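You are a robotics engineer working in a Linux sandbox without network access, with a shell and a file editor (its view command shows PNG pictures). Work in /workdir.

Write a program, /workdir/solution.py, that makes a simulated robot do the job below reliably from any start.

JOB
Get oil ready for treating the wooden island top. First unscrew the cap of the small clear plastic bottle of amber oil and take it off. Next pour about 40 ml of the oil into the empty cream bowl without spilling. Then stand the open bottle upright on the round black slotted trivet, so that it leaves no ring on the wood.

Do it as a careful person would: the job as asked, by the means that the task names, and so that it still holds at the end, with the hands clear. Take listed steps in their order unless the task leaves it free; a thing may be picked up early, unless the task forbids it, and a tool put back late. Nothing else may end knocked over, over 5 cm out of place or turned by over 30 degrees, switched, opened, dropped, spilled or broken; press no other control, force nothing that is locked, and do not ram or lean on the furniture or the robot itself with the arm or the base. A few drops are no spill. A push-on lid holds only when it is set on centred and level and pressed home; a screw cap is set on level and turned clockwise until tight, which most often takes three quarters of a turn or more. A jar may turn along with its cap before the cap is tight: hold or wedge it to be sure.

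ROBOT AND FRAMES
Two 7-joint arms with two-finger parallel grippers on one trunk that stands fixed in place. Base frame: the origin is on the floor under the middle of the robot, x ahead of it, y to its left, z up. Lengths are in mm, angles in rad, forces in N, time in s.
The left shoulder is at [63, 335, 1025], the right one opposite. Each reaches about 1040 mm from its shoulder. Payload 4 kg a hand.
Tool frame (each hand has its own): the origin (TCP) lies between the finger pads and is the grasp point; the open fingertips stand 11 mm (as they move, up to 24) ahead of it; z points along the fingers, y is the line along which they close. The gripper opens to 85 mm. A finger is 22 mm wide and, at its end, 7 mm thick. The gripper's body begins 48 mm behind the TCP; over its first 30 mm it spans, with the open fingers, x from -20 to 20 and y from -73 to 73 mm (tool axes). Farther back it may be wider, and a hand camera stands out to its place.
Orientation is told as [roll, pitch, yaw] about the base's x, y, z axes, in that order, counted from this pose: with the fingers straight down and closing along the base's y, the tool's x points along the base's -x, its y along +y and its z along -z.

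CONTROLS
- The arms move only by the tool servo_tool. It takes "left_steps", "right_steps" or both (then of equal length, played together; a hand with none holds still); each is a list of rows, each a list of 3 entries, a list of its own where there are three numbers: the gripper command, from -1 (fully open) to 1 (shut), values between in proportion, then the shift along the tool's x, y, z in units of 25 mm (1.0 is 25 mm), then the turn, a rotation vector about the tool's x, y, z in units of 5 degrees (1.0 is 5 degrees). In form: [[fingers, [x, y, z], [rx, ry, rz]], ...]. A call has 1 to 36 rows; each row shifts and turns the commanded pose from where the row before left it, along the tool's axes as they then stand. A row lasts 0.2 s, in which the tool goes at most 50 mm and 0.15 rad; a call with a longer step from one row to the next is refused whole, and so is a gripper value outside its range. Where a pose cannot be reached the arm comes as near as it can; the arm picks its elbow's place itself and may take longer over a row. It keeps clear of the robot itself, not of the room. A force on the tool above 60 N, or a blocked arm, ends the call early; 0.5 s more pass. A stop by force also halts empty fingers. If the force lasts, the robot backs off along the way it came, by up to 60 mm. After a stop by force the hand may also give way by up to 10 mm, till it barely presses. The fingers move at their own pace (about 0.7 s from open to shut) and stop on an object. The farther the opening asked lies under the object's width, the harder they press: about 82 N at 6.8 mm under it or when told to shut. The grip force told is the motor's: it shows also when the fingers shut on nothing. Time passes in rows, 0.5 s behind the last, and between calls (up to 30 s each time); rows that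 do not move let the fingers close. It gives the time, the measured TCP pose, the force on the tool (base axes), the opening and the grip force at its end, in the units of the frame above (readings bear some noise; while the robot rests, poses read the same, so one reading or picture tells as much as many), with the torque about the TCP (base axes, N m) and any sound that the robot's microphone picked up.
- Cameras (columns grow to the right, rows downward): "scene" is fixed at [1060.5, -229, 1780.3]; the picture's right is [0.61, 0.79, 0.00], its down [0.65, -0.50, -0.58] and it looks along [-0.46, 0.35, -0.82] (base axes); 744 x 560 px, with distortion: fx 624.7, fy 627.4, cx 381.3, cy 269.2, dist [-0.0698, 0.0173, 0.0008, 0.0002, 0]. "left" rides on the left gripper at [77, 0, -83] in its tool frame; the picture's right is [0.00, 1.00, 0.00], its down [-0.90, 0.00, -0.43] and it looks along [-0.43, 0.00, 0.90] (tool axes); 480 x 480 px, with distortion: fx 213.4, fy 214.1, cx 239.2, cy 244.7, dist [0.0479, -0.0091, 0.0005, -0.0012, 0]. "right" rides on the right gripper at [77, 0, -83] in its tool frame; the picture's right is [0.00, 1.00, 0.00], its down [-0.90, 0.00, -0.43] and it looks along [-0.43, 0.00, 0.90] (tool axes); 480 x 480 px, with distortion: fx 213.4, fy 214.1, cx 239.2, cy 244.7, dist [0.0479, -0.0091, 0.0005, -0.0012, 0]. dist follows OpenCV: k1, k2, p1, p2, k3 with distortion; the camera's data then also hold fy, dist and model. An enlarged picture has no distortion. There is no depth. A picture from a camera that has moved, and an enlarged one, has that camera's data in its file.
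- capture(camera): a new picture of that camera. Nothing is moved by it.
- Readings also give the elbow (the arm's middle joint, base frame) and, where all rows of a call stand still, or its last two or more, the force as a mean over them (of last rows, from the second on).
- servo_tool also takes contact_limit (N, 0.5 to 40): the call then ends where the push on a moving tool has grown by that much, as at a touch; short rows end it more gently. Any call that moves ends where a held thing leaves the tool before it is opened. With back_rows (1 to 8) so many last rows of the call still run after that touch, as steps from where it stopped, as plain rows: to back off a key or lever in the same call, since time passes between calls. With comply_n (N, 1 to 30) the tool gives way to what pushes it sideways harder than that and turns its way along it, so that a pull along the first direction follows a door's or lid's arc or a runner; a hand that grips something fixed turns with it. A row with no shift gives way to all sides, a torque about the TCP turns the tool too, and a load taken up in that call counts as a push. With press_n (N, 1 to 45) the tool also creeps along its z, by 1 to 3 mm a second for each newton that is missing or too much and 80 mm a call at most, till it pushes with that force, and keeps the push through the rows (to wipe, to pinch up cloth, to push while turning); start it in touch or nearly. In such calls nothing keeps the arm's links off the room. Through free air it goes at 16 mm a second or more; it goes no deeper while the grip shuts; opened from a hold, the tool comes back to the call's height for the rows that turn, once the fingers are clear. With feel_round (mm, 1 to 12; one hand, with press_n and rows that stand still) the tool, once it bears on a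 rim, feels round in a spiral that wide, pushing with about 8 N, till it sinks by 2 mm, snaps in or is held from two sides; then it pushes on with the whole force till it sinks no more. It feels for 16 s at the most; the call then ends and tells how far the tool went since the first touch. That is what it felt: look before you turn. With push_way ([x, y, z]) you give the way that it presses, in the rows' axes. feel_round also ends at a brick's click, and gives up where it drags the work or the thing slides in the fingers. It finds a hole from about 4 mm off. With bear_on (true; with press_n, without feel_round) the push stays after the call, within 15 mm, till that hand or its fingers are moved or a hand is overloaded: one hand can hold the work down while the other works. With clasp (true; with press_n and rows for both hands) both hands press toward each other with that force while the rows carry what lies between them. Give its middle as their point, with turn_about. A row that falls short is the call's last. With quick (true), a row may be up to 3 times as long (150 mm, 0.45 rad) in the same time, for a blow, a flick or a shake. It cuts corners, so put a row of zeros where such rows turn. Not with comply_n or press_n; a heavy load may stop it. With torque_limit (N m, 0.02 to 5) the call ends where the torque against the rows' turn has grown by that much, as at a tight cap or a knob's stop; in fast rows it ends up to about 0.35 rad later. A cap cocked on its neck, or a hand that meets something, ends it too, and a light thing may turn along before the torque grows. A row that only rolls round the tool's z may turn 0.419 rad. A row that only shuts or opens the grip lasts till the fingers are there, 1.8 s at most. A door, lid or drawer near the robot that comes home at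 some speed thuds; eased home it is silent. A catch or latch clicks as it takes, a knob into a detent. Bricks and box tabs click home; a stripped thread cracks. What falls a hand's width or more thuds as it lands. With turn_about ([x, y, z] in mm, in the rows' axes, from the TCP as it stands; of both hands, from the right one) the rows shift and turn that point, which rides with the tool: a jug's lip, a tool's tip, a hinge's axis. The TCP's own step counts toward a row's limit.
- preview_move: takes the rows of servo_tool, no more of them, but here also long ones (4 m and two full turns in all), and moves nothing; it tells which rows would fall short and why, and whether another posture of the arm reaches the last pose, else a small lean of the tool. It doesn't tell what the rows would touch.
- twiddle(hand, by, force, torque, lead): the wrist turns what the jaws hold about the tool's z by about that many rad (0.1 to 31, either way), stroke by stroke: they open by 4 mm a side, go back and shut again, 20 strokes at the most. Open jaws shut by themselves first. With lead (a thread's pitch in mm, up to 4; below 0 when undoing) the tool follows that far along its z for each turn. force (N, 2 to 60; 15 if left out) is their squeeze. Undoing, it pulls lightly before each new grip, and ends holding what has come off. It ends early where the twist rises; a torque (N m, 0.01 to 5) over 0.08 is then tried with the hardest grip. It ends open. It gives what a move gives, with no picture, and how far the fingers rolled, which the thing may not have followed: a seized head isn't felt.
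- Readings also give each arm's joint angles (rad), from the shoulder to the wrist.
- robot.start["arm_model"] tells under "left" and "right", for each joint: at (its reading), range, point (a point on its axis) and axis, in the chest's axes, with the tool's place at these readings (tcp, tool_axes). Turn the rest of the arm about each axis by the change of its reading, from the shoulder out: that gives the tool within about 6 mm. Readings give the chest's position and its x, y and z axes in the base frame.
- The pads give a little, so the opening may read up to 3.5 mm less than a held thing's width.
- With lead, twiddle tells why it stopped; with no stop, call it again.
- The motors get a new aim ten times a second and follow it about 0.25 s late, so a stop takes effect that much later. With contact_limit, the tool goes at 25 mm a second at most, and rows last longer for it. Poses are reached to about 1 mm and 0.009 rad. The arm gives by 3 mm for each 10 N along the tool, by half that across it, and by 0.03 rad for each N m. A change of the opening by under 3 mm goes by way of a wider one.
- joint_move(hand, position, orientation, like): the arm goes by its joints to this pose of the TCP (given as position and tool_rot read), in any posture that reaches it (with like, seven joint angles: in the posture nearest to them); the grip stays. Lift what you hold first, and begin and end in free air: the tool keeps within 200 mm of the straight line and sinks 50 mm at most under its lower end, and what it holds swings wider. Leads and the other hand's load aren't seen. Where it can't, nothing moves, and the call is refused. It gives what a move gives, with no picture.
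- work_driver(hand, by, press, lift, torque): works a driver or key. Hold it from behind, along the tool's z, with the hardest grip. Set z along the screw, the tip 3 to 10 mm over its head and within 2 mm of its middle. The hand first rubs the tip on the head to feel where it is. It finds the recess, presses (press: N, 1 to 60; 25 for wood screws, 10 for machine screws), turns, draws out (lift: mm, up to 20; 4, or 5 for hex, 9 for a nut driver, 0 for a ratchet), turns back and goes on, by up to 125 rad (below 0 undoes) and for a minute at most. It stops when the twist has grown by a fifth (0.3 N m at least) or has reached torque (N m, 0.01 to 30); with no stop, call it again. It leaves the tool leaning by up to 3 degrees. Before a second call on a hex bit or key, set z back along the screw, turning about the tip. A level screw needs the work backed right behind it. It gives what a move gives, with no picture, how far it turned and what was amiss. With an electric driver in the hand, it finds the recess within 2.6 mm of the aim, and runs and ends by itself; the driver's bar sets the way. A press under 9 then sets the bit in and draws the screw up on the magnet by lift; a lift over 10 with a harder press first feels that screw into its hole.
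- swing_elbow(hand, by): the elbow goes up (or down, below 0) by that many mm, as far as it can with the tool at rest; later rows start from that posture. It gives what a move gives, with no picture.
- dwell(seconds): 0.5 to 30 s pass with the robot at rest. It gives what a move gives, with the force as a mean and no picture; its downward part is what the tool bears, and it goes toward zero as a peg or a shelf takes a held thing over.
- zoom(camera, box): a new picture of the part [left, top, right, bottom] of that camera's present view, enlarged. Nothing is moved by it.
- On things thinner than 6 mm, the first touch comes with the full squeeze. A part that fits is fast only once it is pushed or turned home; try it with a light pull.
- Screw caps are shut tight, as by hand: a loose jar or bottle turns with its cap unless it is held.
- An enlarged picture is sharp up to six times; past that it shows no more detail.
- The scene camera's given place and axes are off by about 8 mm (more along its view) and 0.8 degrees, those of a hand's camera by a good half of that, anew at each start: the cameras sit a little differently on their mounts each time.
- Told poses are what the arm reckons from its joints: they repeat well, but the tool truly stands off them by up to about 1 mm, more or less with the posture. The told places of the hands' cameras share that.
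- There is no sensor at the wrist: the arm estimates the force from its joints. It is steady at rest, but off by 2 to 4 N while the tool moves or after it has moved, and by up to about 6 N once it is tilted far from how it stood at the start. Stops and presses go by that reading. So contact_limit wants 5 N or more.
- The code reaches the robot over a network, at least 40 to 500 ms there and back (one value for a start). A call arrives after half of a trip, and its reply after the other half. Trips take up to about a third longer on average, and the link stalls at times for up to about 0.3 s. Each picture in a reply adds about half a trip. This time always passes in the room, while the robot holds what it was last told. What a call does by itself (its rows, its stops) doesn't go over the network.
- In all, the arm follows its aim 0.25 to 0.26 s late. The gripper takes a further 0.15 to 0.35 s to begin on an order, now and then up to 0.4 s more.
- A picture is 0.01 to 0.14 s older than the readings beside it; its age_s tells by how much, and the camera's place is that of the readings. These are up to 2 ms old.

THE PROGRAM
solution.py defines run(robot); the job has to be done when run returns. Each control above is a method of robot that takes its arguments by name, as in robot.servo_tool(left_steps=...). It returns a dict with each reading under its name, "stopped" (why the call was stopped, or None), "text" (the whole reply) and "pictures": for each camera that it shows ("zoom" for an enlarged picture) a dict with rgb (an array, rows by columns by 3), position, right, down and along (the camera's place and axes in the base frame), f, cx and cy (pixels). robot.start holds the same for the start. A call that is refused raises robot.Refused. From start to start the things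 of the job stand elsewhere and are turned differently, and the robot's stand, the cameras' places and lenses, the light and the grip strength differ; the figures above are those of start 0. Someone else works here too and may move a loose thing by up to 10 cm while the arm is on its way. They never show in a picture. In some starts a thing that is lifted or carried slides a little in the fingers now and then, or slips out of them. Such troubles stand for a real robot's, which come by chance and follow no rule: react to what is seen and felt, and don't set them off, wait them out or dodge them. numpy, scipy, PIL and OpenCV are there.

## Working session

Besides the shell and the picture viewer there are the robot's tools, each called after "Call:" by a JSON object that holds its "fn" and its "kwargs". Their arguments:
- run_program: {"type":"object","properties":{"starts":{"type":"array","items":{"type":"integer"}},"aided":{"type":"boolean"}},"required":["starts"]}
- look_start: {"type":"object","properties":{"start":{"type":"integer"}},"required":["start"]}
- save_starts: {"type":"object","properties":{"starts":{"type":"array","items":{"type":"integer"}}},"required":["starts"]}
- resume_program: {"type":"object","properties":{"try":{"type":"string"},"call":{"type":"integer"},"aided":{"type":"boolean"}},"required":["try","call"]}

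Start 0 reads:
time: 0.0
left_position: [348.2, 143.4, 1193.9]
left_tool_rot: [0.0, 0.0, 0.0]
left_force: [0.0, 0.0, 0.0]
left_torque: [0.0, 0.0, 0.0]
left_width: 85.3
left_grip_force: 0.1
left_joint angles: [0.51, 0.084, -0.07, 1.297, 0.007, 1.761, 2.564]
left_elbow: [93.1, 318.0, 1443.9]
right_position: [363.1, -96.0, 1193.8]
right_tool_rot: [-0.001, 0.0, 0.001]
right_force: [0.0, 0.0, 0.0]
right_torque: [0.0, 0.0, 0.0]
right_width: 85.3
right_grip_force: 0.0
right_joint angles: [0.627, 0.182, -0.037, 1.183, 0.009, 1.778, 2.482]
right_elbow: [124.1, -289.8, 1439.0]
chest position: [-0.0, -0.2, 1024.9]
chest axes: [[1.0, 0.0, 0.0], [0.0, 1.0, 0.0], [0.0, 0.0, 1.0]]
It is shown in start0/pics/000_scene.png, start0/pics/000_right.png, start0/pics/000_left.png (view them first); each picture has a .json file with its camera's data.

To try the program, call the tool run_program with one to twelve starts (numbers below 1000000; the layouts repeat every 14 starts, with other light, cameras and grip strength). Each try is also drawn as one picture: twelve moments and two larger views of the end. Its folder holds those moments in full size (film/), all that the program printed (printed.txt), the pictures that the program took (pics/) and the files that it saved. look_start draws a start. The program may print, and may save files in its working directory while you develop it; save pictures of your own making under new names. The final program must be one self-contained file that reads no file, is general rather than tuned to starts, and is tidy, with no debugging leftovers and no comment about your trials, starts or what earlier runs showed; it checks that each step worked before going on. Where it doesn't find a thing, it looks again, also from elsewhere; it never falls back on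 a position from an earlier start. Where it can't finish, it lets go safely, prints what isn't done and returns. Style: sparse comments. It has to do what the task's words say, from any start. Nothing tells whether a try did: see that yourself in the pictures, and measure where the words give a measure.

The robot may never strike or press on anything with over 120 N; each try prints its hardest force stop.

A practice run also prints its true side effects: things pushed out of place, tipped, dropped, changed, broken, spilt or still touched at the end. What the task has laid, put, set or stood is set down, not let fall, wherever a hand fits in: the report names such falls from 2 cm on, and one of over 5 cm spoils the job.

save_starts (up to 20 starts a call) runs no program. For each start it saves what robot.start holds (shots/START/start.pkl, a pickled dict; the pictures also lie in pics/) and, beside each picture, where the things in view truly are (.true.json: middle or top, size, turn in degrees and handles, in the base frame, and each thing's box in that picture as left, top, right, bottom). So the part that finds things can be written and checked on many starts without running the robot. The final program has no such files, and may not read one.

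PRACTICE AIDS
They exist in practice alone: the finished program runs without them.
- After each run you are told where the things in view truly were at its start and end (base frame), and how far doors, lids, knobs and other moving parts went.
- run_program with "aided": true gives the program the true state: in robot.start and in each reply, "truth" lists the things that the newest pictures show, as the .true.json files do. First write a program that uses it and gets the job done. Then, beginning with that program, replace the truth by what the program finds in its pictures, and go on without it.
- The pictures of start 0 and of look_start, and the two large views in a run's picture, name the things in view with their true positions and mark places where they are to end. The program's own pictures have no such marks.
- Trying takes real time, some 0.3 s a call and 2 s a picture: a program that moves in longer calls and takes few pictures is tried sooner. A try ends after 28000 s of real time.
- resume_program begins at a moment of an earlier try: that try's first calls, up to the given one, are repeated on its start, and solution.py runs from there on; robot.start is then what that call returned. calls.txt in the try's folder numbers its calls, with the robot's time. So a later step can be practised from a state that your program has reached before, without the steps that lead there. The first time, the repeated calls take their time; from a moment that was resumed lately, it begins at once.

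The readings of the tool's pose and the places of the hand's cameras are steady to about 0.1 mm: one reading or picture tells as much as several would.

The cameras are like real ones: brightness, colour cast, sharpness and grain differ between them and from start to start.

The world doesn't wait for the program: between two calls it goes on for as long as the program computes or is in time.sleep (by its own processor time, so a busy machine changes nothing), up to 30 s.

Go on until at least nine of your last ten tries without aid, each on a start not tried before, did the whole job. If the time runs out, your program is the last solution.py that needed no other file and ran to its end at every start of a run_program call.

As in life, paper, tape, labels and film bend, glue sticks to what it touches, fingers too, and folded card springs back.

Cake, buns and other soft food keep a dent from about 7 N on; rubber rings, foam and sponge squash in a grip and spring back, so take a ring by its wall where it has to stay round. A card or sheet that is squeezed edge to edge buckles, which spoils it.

```bash
cd /workdir; ls -laR . | head -50; cat start0/pics/*.json; nproc; python3 -V
```

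```text
.:
total 16
drwxr-xr-x  4 agent agent 4096 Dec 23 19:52 .
drwxr-xr-x 22 root  root  4096 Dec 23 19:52 ..
drwxr-xr-x  2 agent agent 4096 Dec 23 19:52 pics
drwxr-xr-x  3 agent agent 4096 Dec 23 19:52 start0

./pics:
total 8
drwxr-xr-x 2 agent agent 4096 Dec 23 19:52 .
drwxr-xr-x 4 agent agent 4096 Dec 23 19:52 ..

./start0:
total 12
drwxr-xr-x 3 agent agent 4096 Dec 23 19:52 .
drwxr-xr-x 4 agent agent 4096 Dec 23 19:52 ..
drwxr-xr-x 2 agent agent 4096 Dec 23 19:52 pics

./start0/pics:
total 1200
drwxr-xr-x 2 agent agent   4096 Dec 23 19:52 .
drwxr-xr-x 3 agent agent   4096 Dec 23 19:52 ..
-rw-r--r-- 1 agent agent    274 Jan  1  1970 000_left.json
-rw-r--r-- 1 agent agent 288838 Jan  1  1970 000_left.png
-rw-r--r-- 1 agent agent    273 Jan  1  1970 000_right.json
-rw-r--r-- 1 agent agent 310332 Jan  1  1970 000_right.png
-rw-r--r-- 1 agent agent    274 Jan  1  1970 000_scene.json
-rw-r--r-- 1 agent agent 605670 Jan  1  1970 000_scene.png
{"position": [271.4, 142.8, 1276.7], "right": [-0.0008, 1.0, -0.0009], "down": [0.9027, 0.0011, 0.4303], "along": [0.4303, -0.0004, -0.9027], "f": 213.4, "cx": 239.2, "cy": 244.7, "fy": 214.1, "dist": [0.0479, -0.0091, 0.0005, -0.0012, 0], "model": "radial", "age_s": 0.024}{"position": [286.4, -95.7, 1277.0], "right": [-0.0027, 1.0, -0.0026], "down": [0.9028, 0.0035, 0.4299], "along": [0.4299, -0.0011, -0.9028], "f": 213.4, "cx": 239.2, "cy": 244.7, "fy": 214.1, "dist": [0.0479, -0.0091, 0.0005, -0.0012, 0], "model": "radial", "age_s": 0.03}{"position": [1060.5, -229.0, 1780.3], "right": [0.607, 0.7947, 0.0], "down": [0.6486, -0.4955, -0.5777], "along": [-0.4591, 0.3507, -0.8162], "f": 624.7, "cx": 381.3, "cy": 269.2, "fy": 627.4, "dist": [-0.0698, 0.0173, 0.0008, 0.0002, 0], "model": "radial", "age_s": 0.019}2
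Python 3.13.15
```

View /workdir/start0/pics/000_scene.png

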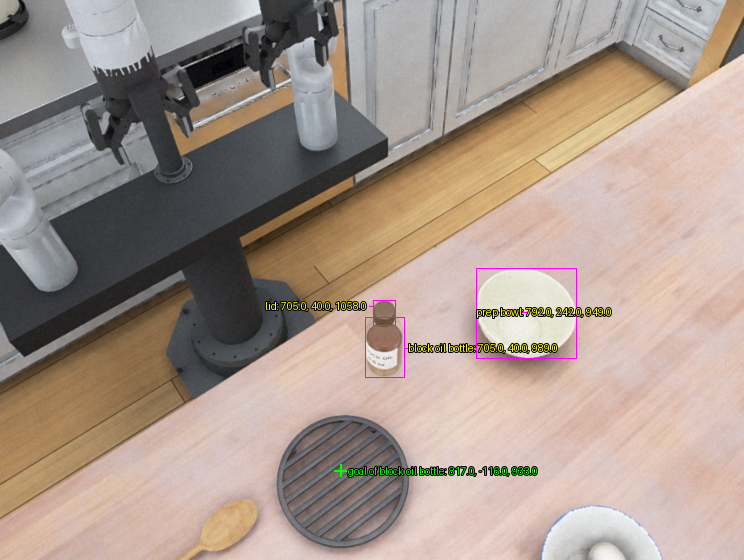

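View /workdir/start0/pics/000_right.png

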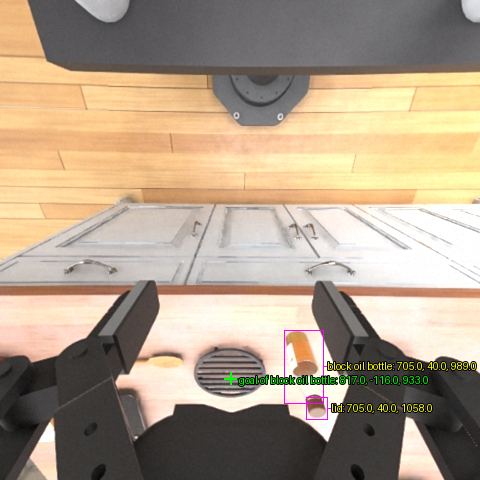

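View /workdir/start0/pics/000_left.png

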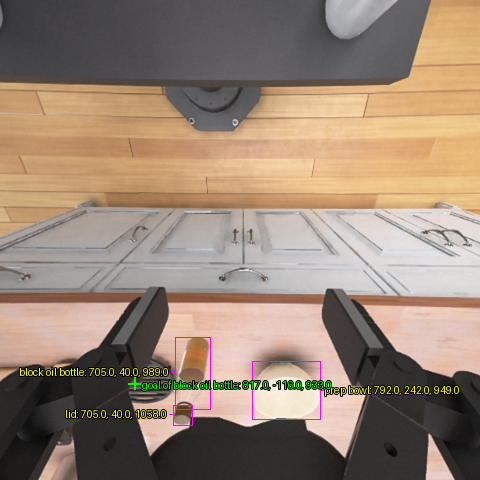

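Call:
{"fn": "save_starts", "kwargs": {"starts": [0,1,2,3,4,5,6,7,8,9,10,11,12,13,14,15,16,17,18,19]}}

```text
shots/0: start.pkl, pics/000_scene.true.json, pics/000_right.true.json, pics/000_left.true.json
shots/1: start.pkl, pics/000_scene.true.json, pics/000_right.true.json, pics/000_left.true.json
shots/2: start.pkl, pics/000_scene.true.json, pics/000_right.true.json, pics/000_left.true.json
shots/3: start.pkl, pics/000_scene.true.json, pics/000_right.true.json, pics/000_left.true.json
shots/4: start.pkl, pics/000_scene.true.json, pics/000_right.true.json, pics/000_left.true.json
shots/5: start.pkl, pics/000_scene.true.json, pics/000_right.true.json, pics/000_left.true.json
shots/6: start.pkl, pics/000_scene.true.json, pics/000_right.true.json, pics/000_left.true.json
shots/7: start.pkl, pics/000_scene.true.json, pics/000_right.true.json, pics/000_left.true.json
shots/8: start.pkl, pics/000_scene.true.json, pics/000_right.true.json, pics/000_left.true.json
shots/9: start.pkl, pics/000_scene.true.json, pics/000_right.true.json, pics/000_left.true.json
shots/10: start.pkl, pics/000_scene.true.json, pics/000_right.true.json, pics/000_left.true.json
shots/11: start.pkl, pics/000_scene.true.json, pics/000_right.true.json, pics/000_left.true.json
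shots/12: start.pkl, pics/000_scene.true.json, pics/000_right.true.json, pics/000_left.true.json
shots/13: start.pkl, pics/000_scene.true.json, pics/000_right.true.json, pics/000_left.true.json
shots/14: start.pkl, pics/000_scene.true.json, pics/000_right.true.json, pics/000_left.true.json
shots/15: start.pkl, pics/000_scene.true.json, pics/000_right.true.json, pics/000_left.true.json
shots/16: start.pkl, pics/000_scene.true.json, pics/000_right.true.json, pics/000_left.true.json
shots/17: start.pkl, pics/000_scene.true.json, pics/000_right.true.json, pics/000_left.true.json
shots/18: start.pkl, pics/000_scene.true.json, pics/000_right.true.json, pics/000_left.true.json
shots/19: start.pkl, pics/000_scene.true.json, pics/000_right.true.json, pics/000_left.true.json
```

```bash
cd /workdir; ls shots/0/pics; cat shots/0/pics/000_scene.true.json; echo; python3 -c "
import pickle,pprint
s=pickle.load(open('shots/0/start.pkl','rb'))
for k,v in s.items():
    if k=='pictures':
        for c,p in v.items():
            print(c,{kk:(vv if kk!='rgb' else vv.shape) for kk,vv in p.items()})
    else:
        print(k,':',repr(v))
"
```

```text
000_left.json
000_left.png
000_left.true.json
000_right.json
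000_right.png
000_right.true.json
000_scene.json
000_scene.png
000_scene.true.json
{"time_s": 0.0, "things": [{"name": "block oil bottle", "centre": [705.0, 40.0, 989.0], "size": [54.0, 54.0, 148.0], "yaw": 25.0, "tilt": 0, "foot_top_z": [915.0, 1063.0], "box": [365, 317, 404, 377]}, {"name": "prep bowl", "centre": [792.0, 242.0, 949.0], "size": [150.0, 148.0, 68.0], "yaw": 68.0, "tilt": 0, "foot_top_z": [915.0, 983.0], "box": [476, 268, 576, 358]}, {"name": "trivet", "top": [817.0, -116.0, 933.0], "size": [122.0, 122.0], "yaw": -90.0}, {"name": "lid", "centre": [705.0, 40.0, 1058.0], "size": [30.0, 30.0, 16.0], "yaw": 25.0, "tilt": 0, "foot_top_z": [1050.0, 1066.0], "box": [373, 300, 395, 325]}]}
stopped : None
text : 'time: 0.0\nleft_position: [348.2, 143.4, 1193.9]\nleft_tool_rot: [0.0, 0.0, 0.0]\nleft_force: [0.0, 0.0, 0.0]\nleft_torque: [0.0, 0.0, 0.0]\nleft_width: 85.3\nleft_grip_force: 0.1\nleft_joint angles: [0.51, 0.084, -0.07, 1.297, 0.007, 1.761, 2.564]\nleft_elbow: [93.1, 318.0, 1443.9]\nright_position: [363.1, -96.0, 1193.8]\nright_tool_rot: [-0.001, 0.0, 0.001]\nright_force: [0.0, 0.0, 0.0]\nright_torque: [0.0, 0.0, 0.0]\nright_width: 85.3\nright_grip_force: 0.0\nright_joint angles: [0.627, 0.182, -0.037, 1.183, 0.009, 1.778, 2.482]\nright_elbow: [124.1, -289.8, 1439.0]\nchest position: [-0.0, -0.2, 1024.9]\nchest axes: [[1.0, 0.0, 0.0], [0.0, 1.0, 0.0], [0.0, 0.0, 1.0]]'
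time : 0.0
left_position : [348.2, 143.4, 1193.9]
left_tool_rot : [0.0, 0.0, 0.0]
left_force : [0.0, 0.0, 0.0]
left_torque : [0.0, 0.0, 0.0]
left_width : 85.3
left_grip_force : 0.1
left_joint angles : [0.51, 0.084, -0.07, 1.297, 0.007, 1.761, 2.564]
left_elbow : [93.1, 318.0, 1443.9]
right_position : [363.1, -96.0, 1193.8]
right_tool_rot : [-0.001, 0.0, 0.001]
right_force : [0.0, 0.0, 0.0]
right_torque : [0.0, 0.0, 0.0]
right_width : 85.3
right_grip_force : 0.0
right_joint angles : [0.627, 0.182, -0.037, 1.183, 0.009, 1.778, 2.482]
right_elbow : [124.1, -289.8, 1439.0]
chest position : [-0.0, -0.2, 1024.9]
chest axes : [[1.0, 0.0, 0.0], [0.0, 1.0, 0.0], [0.0, 0.0, 1.0]]
scene {'position': array([1060.5, -229. , 1780.3]), 'right': array([0.607 , 0.7947, 0.    ]), 'down': array([ 0.6486, -0.4955, -0.5777]), 'along': array([-0.4591,  0.3507, -0.8162]), 'f': 624.7, 'cx': 381.3, 'cy': 269.2, 'fy': 627.4, 'dist': array([-0.0698,  0.0173,  0.0008,  0.0002,  0.    ]), 'model': 'radial', 'age_s': 0.019, 'rgb': (560, 744, 3)}
right {'position': array([ 286.4,  -95.7, 1277. ]), 'right': array([-0.0027,  1.    , -0.0026]), 'down': array([0.9028, 0.0035, 0.4299]), 'along': array([ 0.4299, -0.0011, -0.9028]), 'f': 213.4, 'cx': 239.2, 'cy': 244.7, 'fy': 214.1, 'dist': array([ 0.0479, -0.0091,  0.0005, -0.0012,  0.    ]), 'model': 'radial', 'age_s': 0.03, 'rgb': (480, 480, 3)}
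left {'position': array([ 271.4,  142.8, 1276.7]), 'right': array([-8.e-04,  1.e+00, -9.e-04]), 'down': array([0.9027, 0.0011, 0.4303]), 'along': array([ 4.303e-01, -4.000e-04, -9.027e-01]), 'f': 213.4, 'cx': 239.2, 'cy': 244.7, 'fy': 214.1, 'dist': array([ 0.0479, -0.0091,  0.0005, -0.0012,  0.    ]), 'model': 'radial', 'age_s': 0.024, 'rgb': (480, 480, 3)}
arm_model : {'left': {'at': [0.50894, 0.0843, -0.07034, 1.29661, 0.00646, 1.76069, 2.56302], 'range': [[-3.05433, 3.05433], [-2.19911, 2.19911], [-3.05433, 3.05433], [0.03491, 2.53073], [-3.05433, 3.05433], [-2.04204, 2.04204], [-3.05433, 3.05433]], 'point': [[60.0, 330.0, -128.4], [62.6, 334.7, 0.0], [81.2, 331.6, 209.6], [93.2, 317.6, 419.3], [261.1, 200.5, 458.7], [348.2, 143.5, 478.7], [348.1, 143.4, 311.3]], 'axis': [[0.0, 0.0, -1.0], [0.4873, 0.8732, 0.0], [0.0736, -0.0411, 0.9964], [0.5473, 0.8369, -0.0059], [0.8225, -0.5365, 0.1889], [0.5463, 0.8376, 0.0005], [0.0003, 0.0003, -1.0]], 'slides': [False, False, False, False, False, False, False], 'tcp': [348.2, 143.5, 169.2], 'tool_axes': [[-1.0, -0.0006, -0.0003], [-0.0006, 1.0, 0.0003], [0.0003, 0.0003, -1.0]]}, 'right': {'at': [0.62692, 0.18134, -0.03683, 1.18351, 0.0082, 1.77779, 2.48221], 'range': [[-3.05433, 3.05433], [-2.19911, 2.19911], [-3.05433, 3.05433], [0.03491, 2.53073], [-3.05433, 3.05433], [-2.04204, 2.04204], [-3.05433, 3.05433]], 'point': [[60.0, -330.0, -128.4], [63.2, -334.4, 0.0], [97.6, -317.3, 206.9], [124.4, -290.0, 413.9], [281.4, -159.6, 456.6], [363.1, -95.7, 478.3], [363.0, -95.8, 310.8]], 'axis': [[0.0, 0.0, 1.0], [-0.5867, 0.8098, 0.0], [-0.146, -0.1058, -0.9836], [-0.6156, 0.788, 0.0066], [-0.7722, -0.6016, -0.2047], [-0.6143, 0.789, -0.0013], [-0.0001, 0.0016, 1.0]], 'slides': [False, False, False, False, False, False, False], 'tcp':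 [363.0, -96.1, 168.8], 'tool_axes': [[-1.0, -0.0022, -0.0001], [-0.0022, 1.0, -0.0016], [0.0001, -0.0016, -1.0]]}}
```

```bash
cd /workdir; python3 -c "
import json,pickle
for i in range(20):
    s=pickle.load(open(f'shots/{i}/start.pkl','rb'))
    print(i, s['left_position'], s['right_position'], s.get('chest position'), s['pictures']['scene']['position'], s['pictures']['scene']['along'])
    t=json.load(open(f'shots/{i}/pics/000_scene.true.json'))
    for o in (t if isinstance(t,list) else t['things'] if 'things' in t else t.items()):
        print('    ',o)
"
python3 -c "
from PIL import Image
for k in range(2):
    W=Image.new('RGB',(744*3,560*3))
    for i in range(9):
        W.paste(Image.open(f'/workdir/shots/{i+9*k}/pics/000_scene.png'),((i%3)*744,(i//3)*560))
    W.save(f'/tmp/m{k}.png')
"
```

```text
0 [348.2, 143.4, 1193.9] [363.1, -96.0, 1193.8] [-0.0, -0.2, 1024.9] [1060.5 -229.  1780.3] [-0.4591  0.3507 -0.8162]
     {'name': 'block oil bottle', 'centre': [705.0, 40.0, 989.0], 'size': [54.0, 54.0, 148.0], 'yaw': 25.0, 'tilt': 0, 'foot_top_z': [915.0, 1063.0], 'box': [365, 317, 404, 377]}
     {'name': 'prep bowl', 'centre': [792.0, 242.0, 949.0], 'size': [150.0, 148.0, 68.0], 'yaw': 68.0, 'tilt': 0, 'foot_top_z': [915.0, 983.0], 'box': [476, 268, 576, 358]}
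     {'name': 'trivet', 'top': [817.0, -116.0, 933.0], 'size': [122.0, 122.0], 'yaw': -90.0}
     {'name': 'lid', 'centre': [705.0, 40.0, 1058.0], 'size': [30.0, 30.0, 16.0], 'yaw': 25.0, 'tilt': 0, 'foot_top_z': [1050.0, 1066.0], 'box': [373, 300, 395, 325]}
1 [339.4, 162.1, 1193.8] [353.5, -129.6, 1193.9] [-0.1, 0.2, 1024.9] [1344.6  675.1 1854.2] [-0.5574 -0.4923 -0.6685]
     {'name': 'block oil bottle', 'centre': [791.0, 75.0, 989.0], 'size': [54.0, 54.0, 148.0], 'yaw': 22.0, 'tilt': 0, 'foot_top_z': [915.0, 1063.0], 'box': [309, 308, 345, 375]}
     {'name': 'prep bowl', 'centre': [742.0, 266.0, 949.0], 'size': [150.0, 148.0, 68.0], 'yaw': 129.0, 'tilt': 0, 'foot_top_z': [915.0, 983.0], 'box': [389, 344, 486, 427]}
     {'name': 'trivet', 'top': [829.0, -95.0, 933.0], 'size': [122.0, 122.0], 'yaw': 172.0}
2 [358.8, 112.7, 1193.9] [346.4, -145.5, 1194.2] [-0.1, -0.1, 1025.0] [1064.2 -593.9 1572.2] [-0.4737  0.6484 -0.596 ]
     {'name': 'block oil bottle', 'centre': [865.0, -81.0, 989.0], 'size': [54.0, 54.0, 148.0], 'yaw': 175.0, 'tilt': 0, 'foot_top_z': [915.0, 1063.0], 'box': [456, 354, 503, 436]}
     {'name': 'prep bowl', 'centre': [758.0, 234.0, 949.0], 'size': [150.0, 148.0, 68.0], 'yaw': 123.0, 'tilt': 0, 'foot_top_z': [915.0, 983.0], 'box': [468, 233, 551, 297]}
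     {'name': 'trivet', 'top': [836.0, -236.0, 933.0], 'size': [122.0, 122.0], 'yaw': -16.0}
3 [345.9, 148.8, 1193.9] [352.0, -133.2, 1194.1] [-0.0, -0.1, 1024.9] [1170.7  379.9 1748. ] [-0.5147 -0.3422 -0.7861]
     {'name': 'block oil bottle', 'centre': [653.0, 59.0, 989.0], 'size': [54.0, 54.0, 148.0], 'yaw': 127.0, 'tilt': 0, 'foot_top_z': [915.0, 1063.0], 'box': [373, 245, 403, 300]}
     {'name': 'prep bowl', 'centre': [807.0, 292.0, 949.0], 'size': [150.0, 148.0, 68.0], 'yaw': 112.0, 'tilt': 0, 'foot_top_z': [915.0, 983.0], 'box': [411, 356, 508, 449]}
     {'name': 'trivet', 'top': [864.0, -102.0, 933.0], 'size': [122.0, 122.0], 'yaw': -43.0}
     {'name': 'lid', 'centre': [653.0, 59.0, 1058.0], 'size': [30.0, 30.0, 16.0], 'yaw': 127.0, 'tilt': 0, 'foot_top_z': [1050.0, 1066.0], 'box': [380, 231, 397, 249]}
4 [360.4, 110.3, 1194.4] [334.1, -173.6, 1194.2] [0.0, -0.0, 1024.7] [ 898.8 -716.6 1641.8] [-0.2658  0.7351 -0.6237]
     {'name': 'block oil bottle', 'centre': [752.0, -106.0, 989.0], 'size': [54.0, 54.0, 148.0], 'yaw': 88.0, 'tilt': 0, 'foot_top_z': [915.0, 1063.0], 'box': [407, 317, 442, 385]}
     {'name': 'prep bowl', 'centre': [930.0, 343.0, 949.0], 'size': [150.0, 148.0, 68.0], 'yaw': 67.0, 'tilt': 0, 'foot_top_z': [915.0, 983.0], 'box': [523, 204, 594, 257]}
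     {'name': 'trivet', 'top': [945.0, -219.0, 933.0], 'size': [122.0, 122.0], 'yaw': 169.0}
     {'name': 'lid', 'centre': [752.0, -106.0, 1058.0], 'size': [30.0, 30.0, 16.0], 'yaw': 88.0, 'tilt': 0, 'foot_top_z': [1050.0, 1066.0], 'box': [417, 303, 437, 323]}
5 [345.9, 148.2, 1194.2] [322.0, -193.2, 1194.3] [0.0, 0.1, 1024.9] [1008.6 -499.4 1803.6] [-0.3973  0.4353 -0.8079]
     {'name': 'block oil bottle', 'centre': [758.0, -54.0, 989.0], 'size': [54.0, 54.0, 148.0], 'yaw': 84.0, 'tilt': 0, 'foot_top_z': [915.0, 1063.0], 'box': [427, 288, 459, 333]}
     {'name': 'prep bowl', 'centre': [685.0, 187.0, 949.0], 'size': [150.0, 148.0, 68.0], 'yaw': 126.0, 'tilt': 0, 'foot_top_z': [915.0, 983.0], 'box': [451, 196, 518, 252]}
     {'name': 'trivet', 'top': [940.0, -305.0, 933.0], 'size': [122.0, 122.0], 'yaw': -179.0}
6 [385.8, 251.2, 1193.6] [371.9, -59.5, 1194.9] [0.1, 0.2, 1024.7] [ 624.8  889.4 1656.5] [ 0.0698 -0.7728 -0.6308]
     {'name': 'block oil bottle', 'centre': [660.0, 202.0, 989.0], 'size': [54.0, 54.0, 148.0], 'yaw': -129.0, 'tilt': 0, 'foot_top_z': [915.0, 1063.0], 'box': [382, 291, 420, 368]}
     {'name': 'prep bowl', 'centre': [853.0, 378.0, 949.0], 'size': [150.0, 148.0, 68.0], 'yaw': 57.0, 'tilt': 0, 'foot_top_z': [915.0, 983.0], 'box': [181, 367, 299, 469]}
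     {'name': 'trivet', 'top': [674.0, -98.0, 933.0], 'size': [122.0, 122.0], 'yaw': 73.0}
     {'name': 'lid', 'centre': [660.0, 202.0, 1058.0], 'size': [30.0, 30.0, 16.0], 'yaw': -129.0, 'tilt': 0, 'foot_top_z': [1050.0, 1066.0], 'box': [391, 274, 412, 297]}
     {'name': 'trivet', 'centre': [674.0, -98.0, 924.0], 'size': [180.0, 180.0, 18.0], 'yaw': 73.0, 'tilt': 0, 'foot_top_z': [915.0, 933.0], 'box': [356, 204, 452, 268]}
7 [323.1, 191.4, 1193.6] [345.7, -148.7, 1194.0] [0.1, 0.2, 1024.6] [1123.5  639.6 1720.5] [-0.4633 -0.4956 -0.7347]
     {'name': 'block oil bottle', 'centre': [792.0, 56.0, 989.0], 'size': [54.0, 54.0, 148.0], 'yaw': 90.0, 'tilt': 0, 'foot_top_z': [915.0, 1063.0], 'box': [288, 254, 321, 310]}
     {'name': 'prep bowl', 'centre': [768.0, 413.0, 949.0], 'size': [150.0, 148.0, 68.0], 'yaw': -23.0, 'tilt': 0, 'foot_top_z': [915.0, 983.0], 'box': [405, 353, 501, 441]}
     {'name': 'trivet', 'top': [771.0, -254.0, 933.0], 'size': [122.0, 122.0], 'yaw': -25.0}
8 [337.2, 166.3, 1193.9] [345.7, -149.7, 1194.5] [-0.0, -0.0, 1024.9] [ 602.2 -710.7 1625.5] [-0.0009  0.7965 -0.6046]
     {'name': 'block oil bottle', 'centre': [661.0, 11.0, 989.0], 'size': [54.0, 54.0, 148.0], 'yaw': 48.0, 'tilt': 0, 'foot_top_z': [915.0, 1063.0], 'box': [406, 289, 438, 353]}
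     {'name': 'prep bowl', 'centre': [793.0, 387.0, 949.0], 'size': [150.0, 148.0, 68.0], 'yaw': 113.0, 'tilt': 0, 'foot_top_z': [915.0, 983.0], 'box': [438, 197, 501, 244]}
     {'name': 'trivet', 'top': [821.0, -220.0, 933.0], 'size': [122.0, 122.0], 'yaw': 31.0}
     {'name': 'lid', 'centre': [661.0, 11.0, 1058.0], 'size': [30.0, 30.0, 16.0], 'yaw': 48.0, 'tilt': 0, 'foot_top_z': [1050.0, 1066.0], 'box': [415, 275, 433, 293]}
9 [341.1, 158.2, 1193.9] [338.1, -166.0, 1193.9] [0.0, -0.2, 1024.9] [1499.4 -322.8 1870.5] [-0.7245  0.3088 -0.6163]
     {'name': 'block oil bottle', 'centre': [500.0, -2.0, 989.0], 'size': [54.0, 54.0, 148.0], 'yaw': -169.0, 'tilt': 0, 'foot_top_z': [915.0, 1063.0], 'box': [307, 265, 337, 327]}
     {'name': 'prep bowl', 'centre': [746.0, 212.0, 949.0], 'size': [150.0, 148.0, 68.0], 'yaw': 35.0, 'tilt': 0, 'foot_top_z': [915.0, 983.0], 'box': [443, 318, 527, 388]}
     {'name': 'trivet', 'top': [661.0, -223.0, 933.0], 'size': [122.0, 122.0], 'yaw': -67.0}
     {'name': 'lid', 'centre': [500.0, -2.0, 1058.0], 'size': [30.0, 30.0, 16.0], 'yaw': -169.0, 'tilt': 0, 'foot_top_z': [1050.0, 1066.0], 'box': [312, 253, 329, 269]}
     {'name': 'wooden spoon', 'centre': [481.0, -430.0, 923.0], 'size': [299.0, 48.0, 16.0], 'yaw': 92.0, 'tilt': 0, 'foot_top_z': [915.0, 931.0], 'handles': [[483.0, -489.0, 921.0]], 'box': [9, 339, 179, 400]}
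     {'name': 'trivet', 'centre': [661.0, -223.0, 924.0], 'size': [180.0, 180.0, 18.0], 'yaw': -67.0, 'tilt': 0, 'foot_top_z': [915.0, 933.0], 'box': [179, 366, 286, 451]}
10 [322.1, 194.1, 1194.4] [371.5, -58.7, 1193.9] [-0.1, -0.1, 1024.8] [ 983.5  518.8 1746.6] [-0.398  -0.4297 -0.8105]
     {'name': 'block oil bottle', 'centre': [682.0, 154.0, 989.0], 'size': [54.0, 54.0, 148.0], 'yaw': -47.0, 'tilt': 0, 'foot_top_z': [915.0, 1063.0], 'box': [354, 283, 390, 341]}
     {'name': 'prep bowl', 'centre': [692.0, 314.0, 949.0], 'size': [150.0, 148.0, 68.0], 'yaw': -48.0, 'tilt': 0, 'foot_top_z': [915.0, 983.0], 'box': [389, 334, 494, 433]}
     {'name': 'trivet', 'top': [740.0, -76.0, 933.0], 'size': [122.0, 122.0], 'yaw': 80.0}
     {'name': 'lid', 'centre': [682.0, 154.0, 1058.0], 'size': [30.0, 30.0, 16.0], 'yaw': -47.0, 'tilt': 0, 'foot_top_z': [1050.0, 1066.0], 'box': [361, 267, 382, 290]}
11 [350.2, 138.0, 1193.8] [349.1, -139.9, 1216.5] [-0.1, 0.1, 1025.1] [1003.3 -314.  1832.5] [-0.3879  0.4382 -0.8109]
     {'name': 'block oil bottle', 'centre': [634.0, -63.0, 989.0], 'size': [54.0, 54.0, 148.0], 'yaw': 89.0, 'tilt': 0, 'foot_top_z': [915.0, 1063.0], 'box': [293, 337, 333, 396]}
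     {'name': 'prep bowl', 'centre': [916.0, 249.0, 949.0], 'size': [150.0, 148.0, 68.0], 'yaw': 163.0, 'tilt': 0, 'foot_top_z': [915.0, 983.0], 'box': [535, 293, 633, 383]}
     {'name': 'trivet', 'top': [789.0, -28.0, 933.0], 'size': [122.0, 122.0], 'yaw': 83.0}
     {'name': 'lid', 'centre': [634.0, -63.0, 1058.0], 'size': [30.0, 30.0, 16.0], 'yaw': 89.0, 'tilt': 0, 'foot_top_z': [1050.0, 1066.0], 'box': [297, 324, 319, 349]}
12 [353.2, 129.7, 1194.0] [345.6, -148.6, 1193.9] [-0.0, -0.1, 1024.6] [ 830.1 -652.5 1690.7] [-0.2531  0.6733 -0.6948]
     {'name': 'block oil bottle', 'centre': [693.0, -14.0, 989.0], 'size': [54.0, 54.0, 148.0], 'yaw': 105.0, 'tilt': 0, 'foot_top_z': [915.0, 1063.0], 'box': [418, 284, 452, 348]}
     {'name': 'prep bowl', 'centre': [792.0, 234.0, 949.0], 'size': [150.0, 148.0, 68.0], 'yaw': 170.0, 'tilt': 0, 'foot_top_z': [915.0, 983.0], 'box': [479, 211, 557, 272]}
     {'name': 'trivet', 'top': [778.0, -250.0, 933.0], 'size': [122.0, 122.0], 'yaw': -14.0}
     {'name': 'lid', 'centre': [693.0, -14.0, 1058.0], 'size': [30.0, 30.0, 16.0], 'yaw': 105.0, 'tilt': 0, 'foot_top_z': [1050.0, 1066.0], 'box': [428, 269, 447, 288]}
13 [373.3, 267.8, 1193.8] [374.5, -38.1, 1238.9] [0.2, -0.2, 1024.8] [1404.2  -38.9 1936.1] [-0.6615  0.1777 -0.7286]
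     {'name': 'block oil bottle', 'centre': [834.0, 206.0, 989.0], 'size': [54.0, 54.0, 148.0], 'yaw': -63.0, 'tilt': 0, 'foot_top_z': [915.0, 1063.0], 'box': [424, 365, 461, 426]}
     {'name': 'prep bowl', 'centre': [670.0, 338.0, 949.0], 'size': [150.0, 148.0, 68.0], 'yaw': -39.0, 'tilt': 0, 'foot_top_z': [915.0, 983.0], 'box': [442, 265, 527, 337]}
     {'name': 'trivet', 'top': [780.0, -33.0, 933.0], 'size': [122.0, 122.0], 'yaw': 78.0}
14 [336.6, 167.8, 1214.2] [362.9, -97.8, 1194.0] [-0.1, 0.1, 1024.5] [ 965.7 -271.  1817.5] [-0.3731  0.3855 -0.8439]
     {'name': 'block oil bottle', 'centre': [705.0, 40.0, 989.0], 'size': [54.0, 54.0, 148.0], 'yaw': 25.0, 'tilt': 0, 'foot_top_z': [915.0, 1063.0], 'box': [396, 311, 434, 368]}
     {'name': 'prep bowl', 'centre': [792.0, 242.0, 949.0], 'size': [150.0, 148.0, 68.0], 'yaw': 68.0, 'tilt': 0, 'foot_top_z': [915.0, 983.0], 'box': [496, 247, 593, 334]}
     {'name': 'trivet', 'top': [817.0, -116.0, 933.0], 'size': [122.0, 122.0], 'yaw': -90.0}
     {'name': 'lid', 'centre': [705.0, 40.0, 1058.0], 'size': [30.0, 30.0, 16.0], 'yaw': 25.0, 'tilt': 0, 'foot_top_z': [1050.0, 1066.0], 'box': [406, 297, 428, 321]}
15 [345.4, 148.3, 1193.3] [359.6, -110.4, 1193.8] [0.0, -0.1, 1024.9] [1130.4 -449.5 2030.2] [-0.4203  0.4346 -0.7966]
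     {'name': 'block oil bottle', 'centre': [791.0, 75.0, 989.0], 'size': [54.0, 54.0, 148.0], 'yaw': 22.0, 'tilt': 0, 'foot_top_z': [915.0, 1063.0], 'box': [443, 326, 479, 380]}
     {'name': 'prep bowl', 'centre': [742.0, 266.0, 949.0], 'size': [150.0, 148.0, 68.0], 'yaw': 129.0, 'tilt': 0, 'foot_top_z': [915.0, 983.0], 'box': [467, 234, 550, 305]}
     {'name': 'trivet', 'top': [829.0, -95.0, 933.0], 'size': [122.0, 122.0], 'yaw': 172.0}
16 [353.9, 127.8, 1216.1] [330.3, -180.2, 1194.4] [-0.0, 0.1, 1024.7] [1207.8  410.4 1638.3] [-0.5832 -0.437  -0.6848]
     {'name': 'block oil bottle', 'centre': [865.0, -81.0, 989.0], 'size': [54.0, 54.0, 148.0], 'yaw': 175.0, 'tilt': 0, 'foot_top_z': [915.0, 1063.0], 'box': [235, 289, 279, 361]}
     {'name': 'prep bowl', 'centre': [758.0, 234.0, 949.0], 'size': [150.0, 148.0, 68.0], 'yaw': 123.0, 'tilt': 0, 'foot_top_z': [915.0, 983.0], 'box': [418, 336, 529, 433]}
     {'name': 'trivet', 'top': [836.0, -236.0, 933.0], 'size': [122.0, 122.0], 'yaw': -16.0}
17 [321.2, 196.4, 1237.9] [348.3, -143.9, 1194.2] [-0.3, 0.1, 1024.6] [ 962.2 -504.8 1652.4] [-0.3933  0.6177 -0.681 ]
     {'name': 'block oil bottle', 'centre': [653.0, 59.0, 989.0], 'size': [54.0, 54.0, 148.0], 'yaw': 127.0, 'tilt': 0, 'foot_top_z': [915.0, 1063.0], 'box': [397, 274, 432, 344]}
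     {'name': 'prep bowl', 'centre': [807.0, 292.0, 949.0], 'size': [150.0, 148.0, 68.0], 'yaw': 112.0, 'tilt': 0, 'foot_top_z': [915.0, 983.0], 'box': [515, 229, 603, 298]}
     {'name': 'trivet', 'top': [864.0, -102.0, 933.0], 'size': [122.0, 122.0], 'yaw': -43.0}
     {'name': 'lid', 'centre': [653.0, 59.0, 1058.0], 'size': [30.0, 30.0, 16.0], 'yaw': 127.0, 'tilt': 0, 'foot_top_z': [1050.0, 1066.0], 'box': [405, 258, 426, 280]}
18 [355.1, 124.6, 1193.7] [330.3, -180.6, 1194.0] [0.1, 0.1, 1024.6] [ 879.6  711.3 1833.2] [-0.1743 -0.5613 -0.8091]
     {'name': 'block oil bottle', 'centre': [752.0, -106.0, 989.0], 'size': [54.0, 54.0, 148.0], 'yaw': 88.0, 'tilt': 0, 'foot_top_z': [915.0, 1063.0], 'box': [314, 171, 341, 222]}
     {'name': 'prep bowl', 'centre': [930.0, 343.0, 949.0], 'size': [150.0, 148.0, 68.0], 'yaw': 67.0, 'tilt': 0, 'foot_top_z': [915.0, 983.0], 'box': [242, 361, 332, 448]}
     {'name': 'trivet', 'top': [945.0, -219.0, 933.0], 'size': [122.0, 122.0], 'yaw': 169.0}
     {'name': 'lid', 'centre': [752.0, -106.0, 1058.0], 'size': [30.0, 30.0, 16.0], 'yaw': 88.0, 'tilt': 0, 'foot_top_z': [1050.0, 1066.0], 'box': [317, 160, 333, 175]}
19 [361.7, 104.3, 1193.9] [341.5, -158.0, 1194.2] [0.0, -0.2, 1024.8] [1033.7  630.6 1570. ] [-0.3964 -0.6958 -0.5989]
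     {'name': 'block oil bottle', 'centre': [758.0, -54.0, 989.0], 'size': [54.0, 54.0, 148.0], 'yaw': 84.0, 'tilt': 0, 'foot_top_z': [915.0, 1063.0], 'box': [282, 253, 324, 336]}
     {'name': 'prep bowl', 'centre': [685.0, 187.0, 949.0], 'size': [150.0, 148.0, 68.0], 'yaw': 126.0, 'tilt': 0, 'foot_top_z': [915.0, 983.0], 'box': [378, 335, 497, 435]}
     {'name': 'trivet', 'top': [940.0, -305.0, 933.0], 'size': [122.0, 122.0], 'yaw': -179.0}
     {'name': 'lid', 'centre': [758.0, -54.0, 1058.0], 'size': [30.0, 30.0, 16.0], 'yaw': 84.0, 'tilt': 0, 'foot_top_z': [1050.0, 1066.0], 'box': [288, 238, 310, 259]}
```

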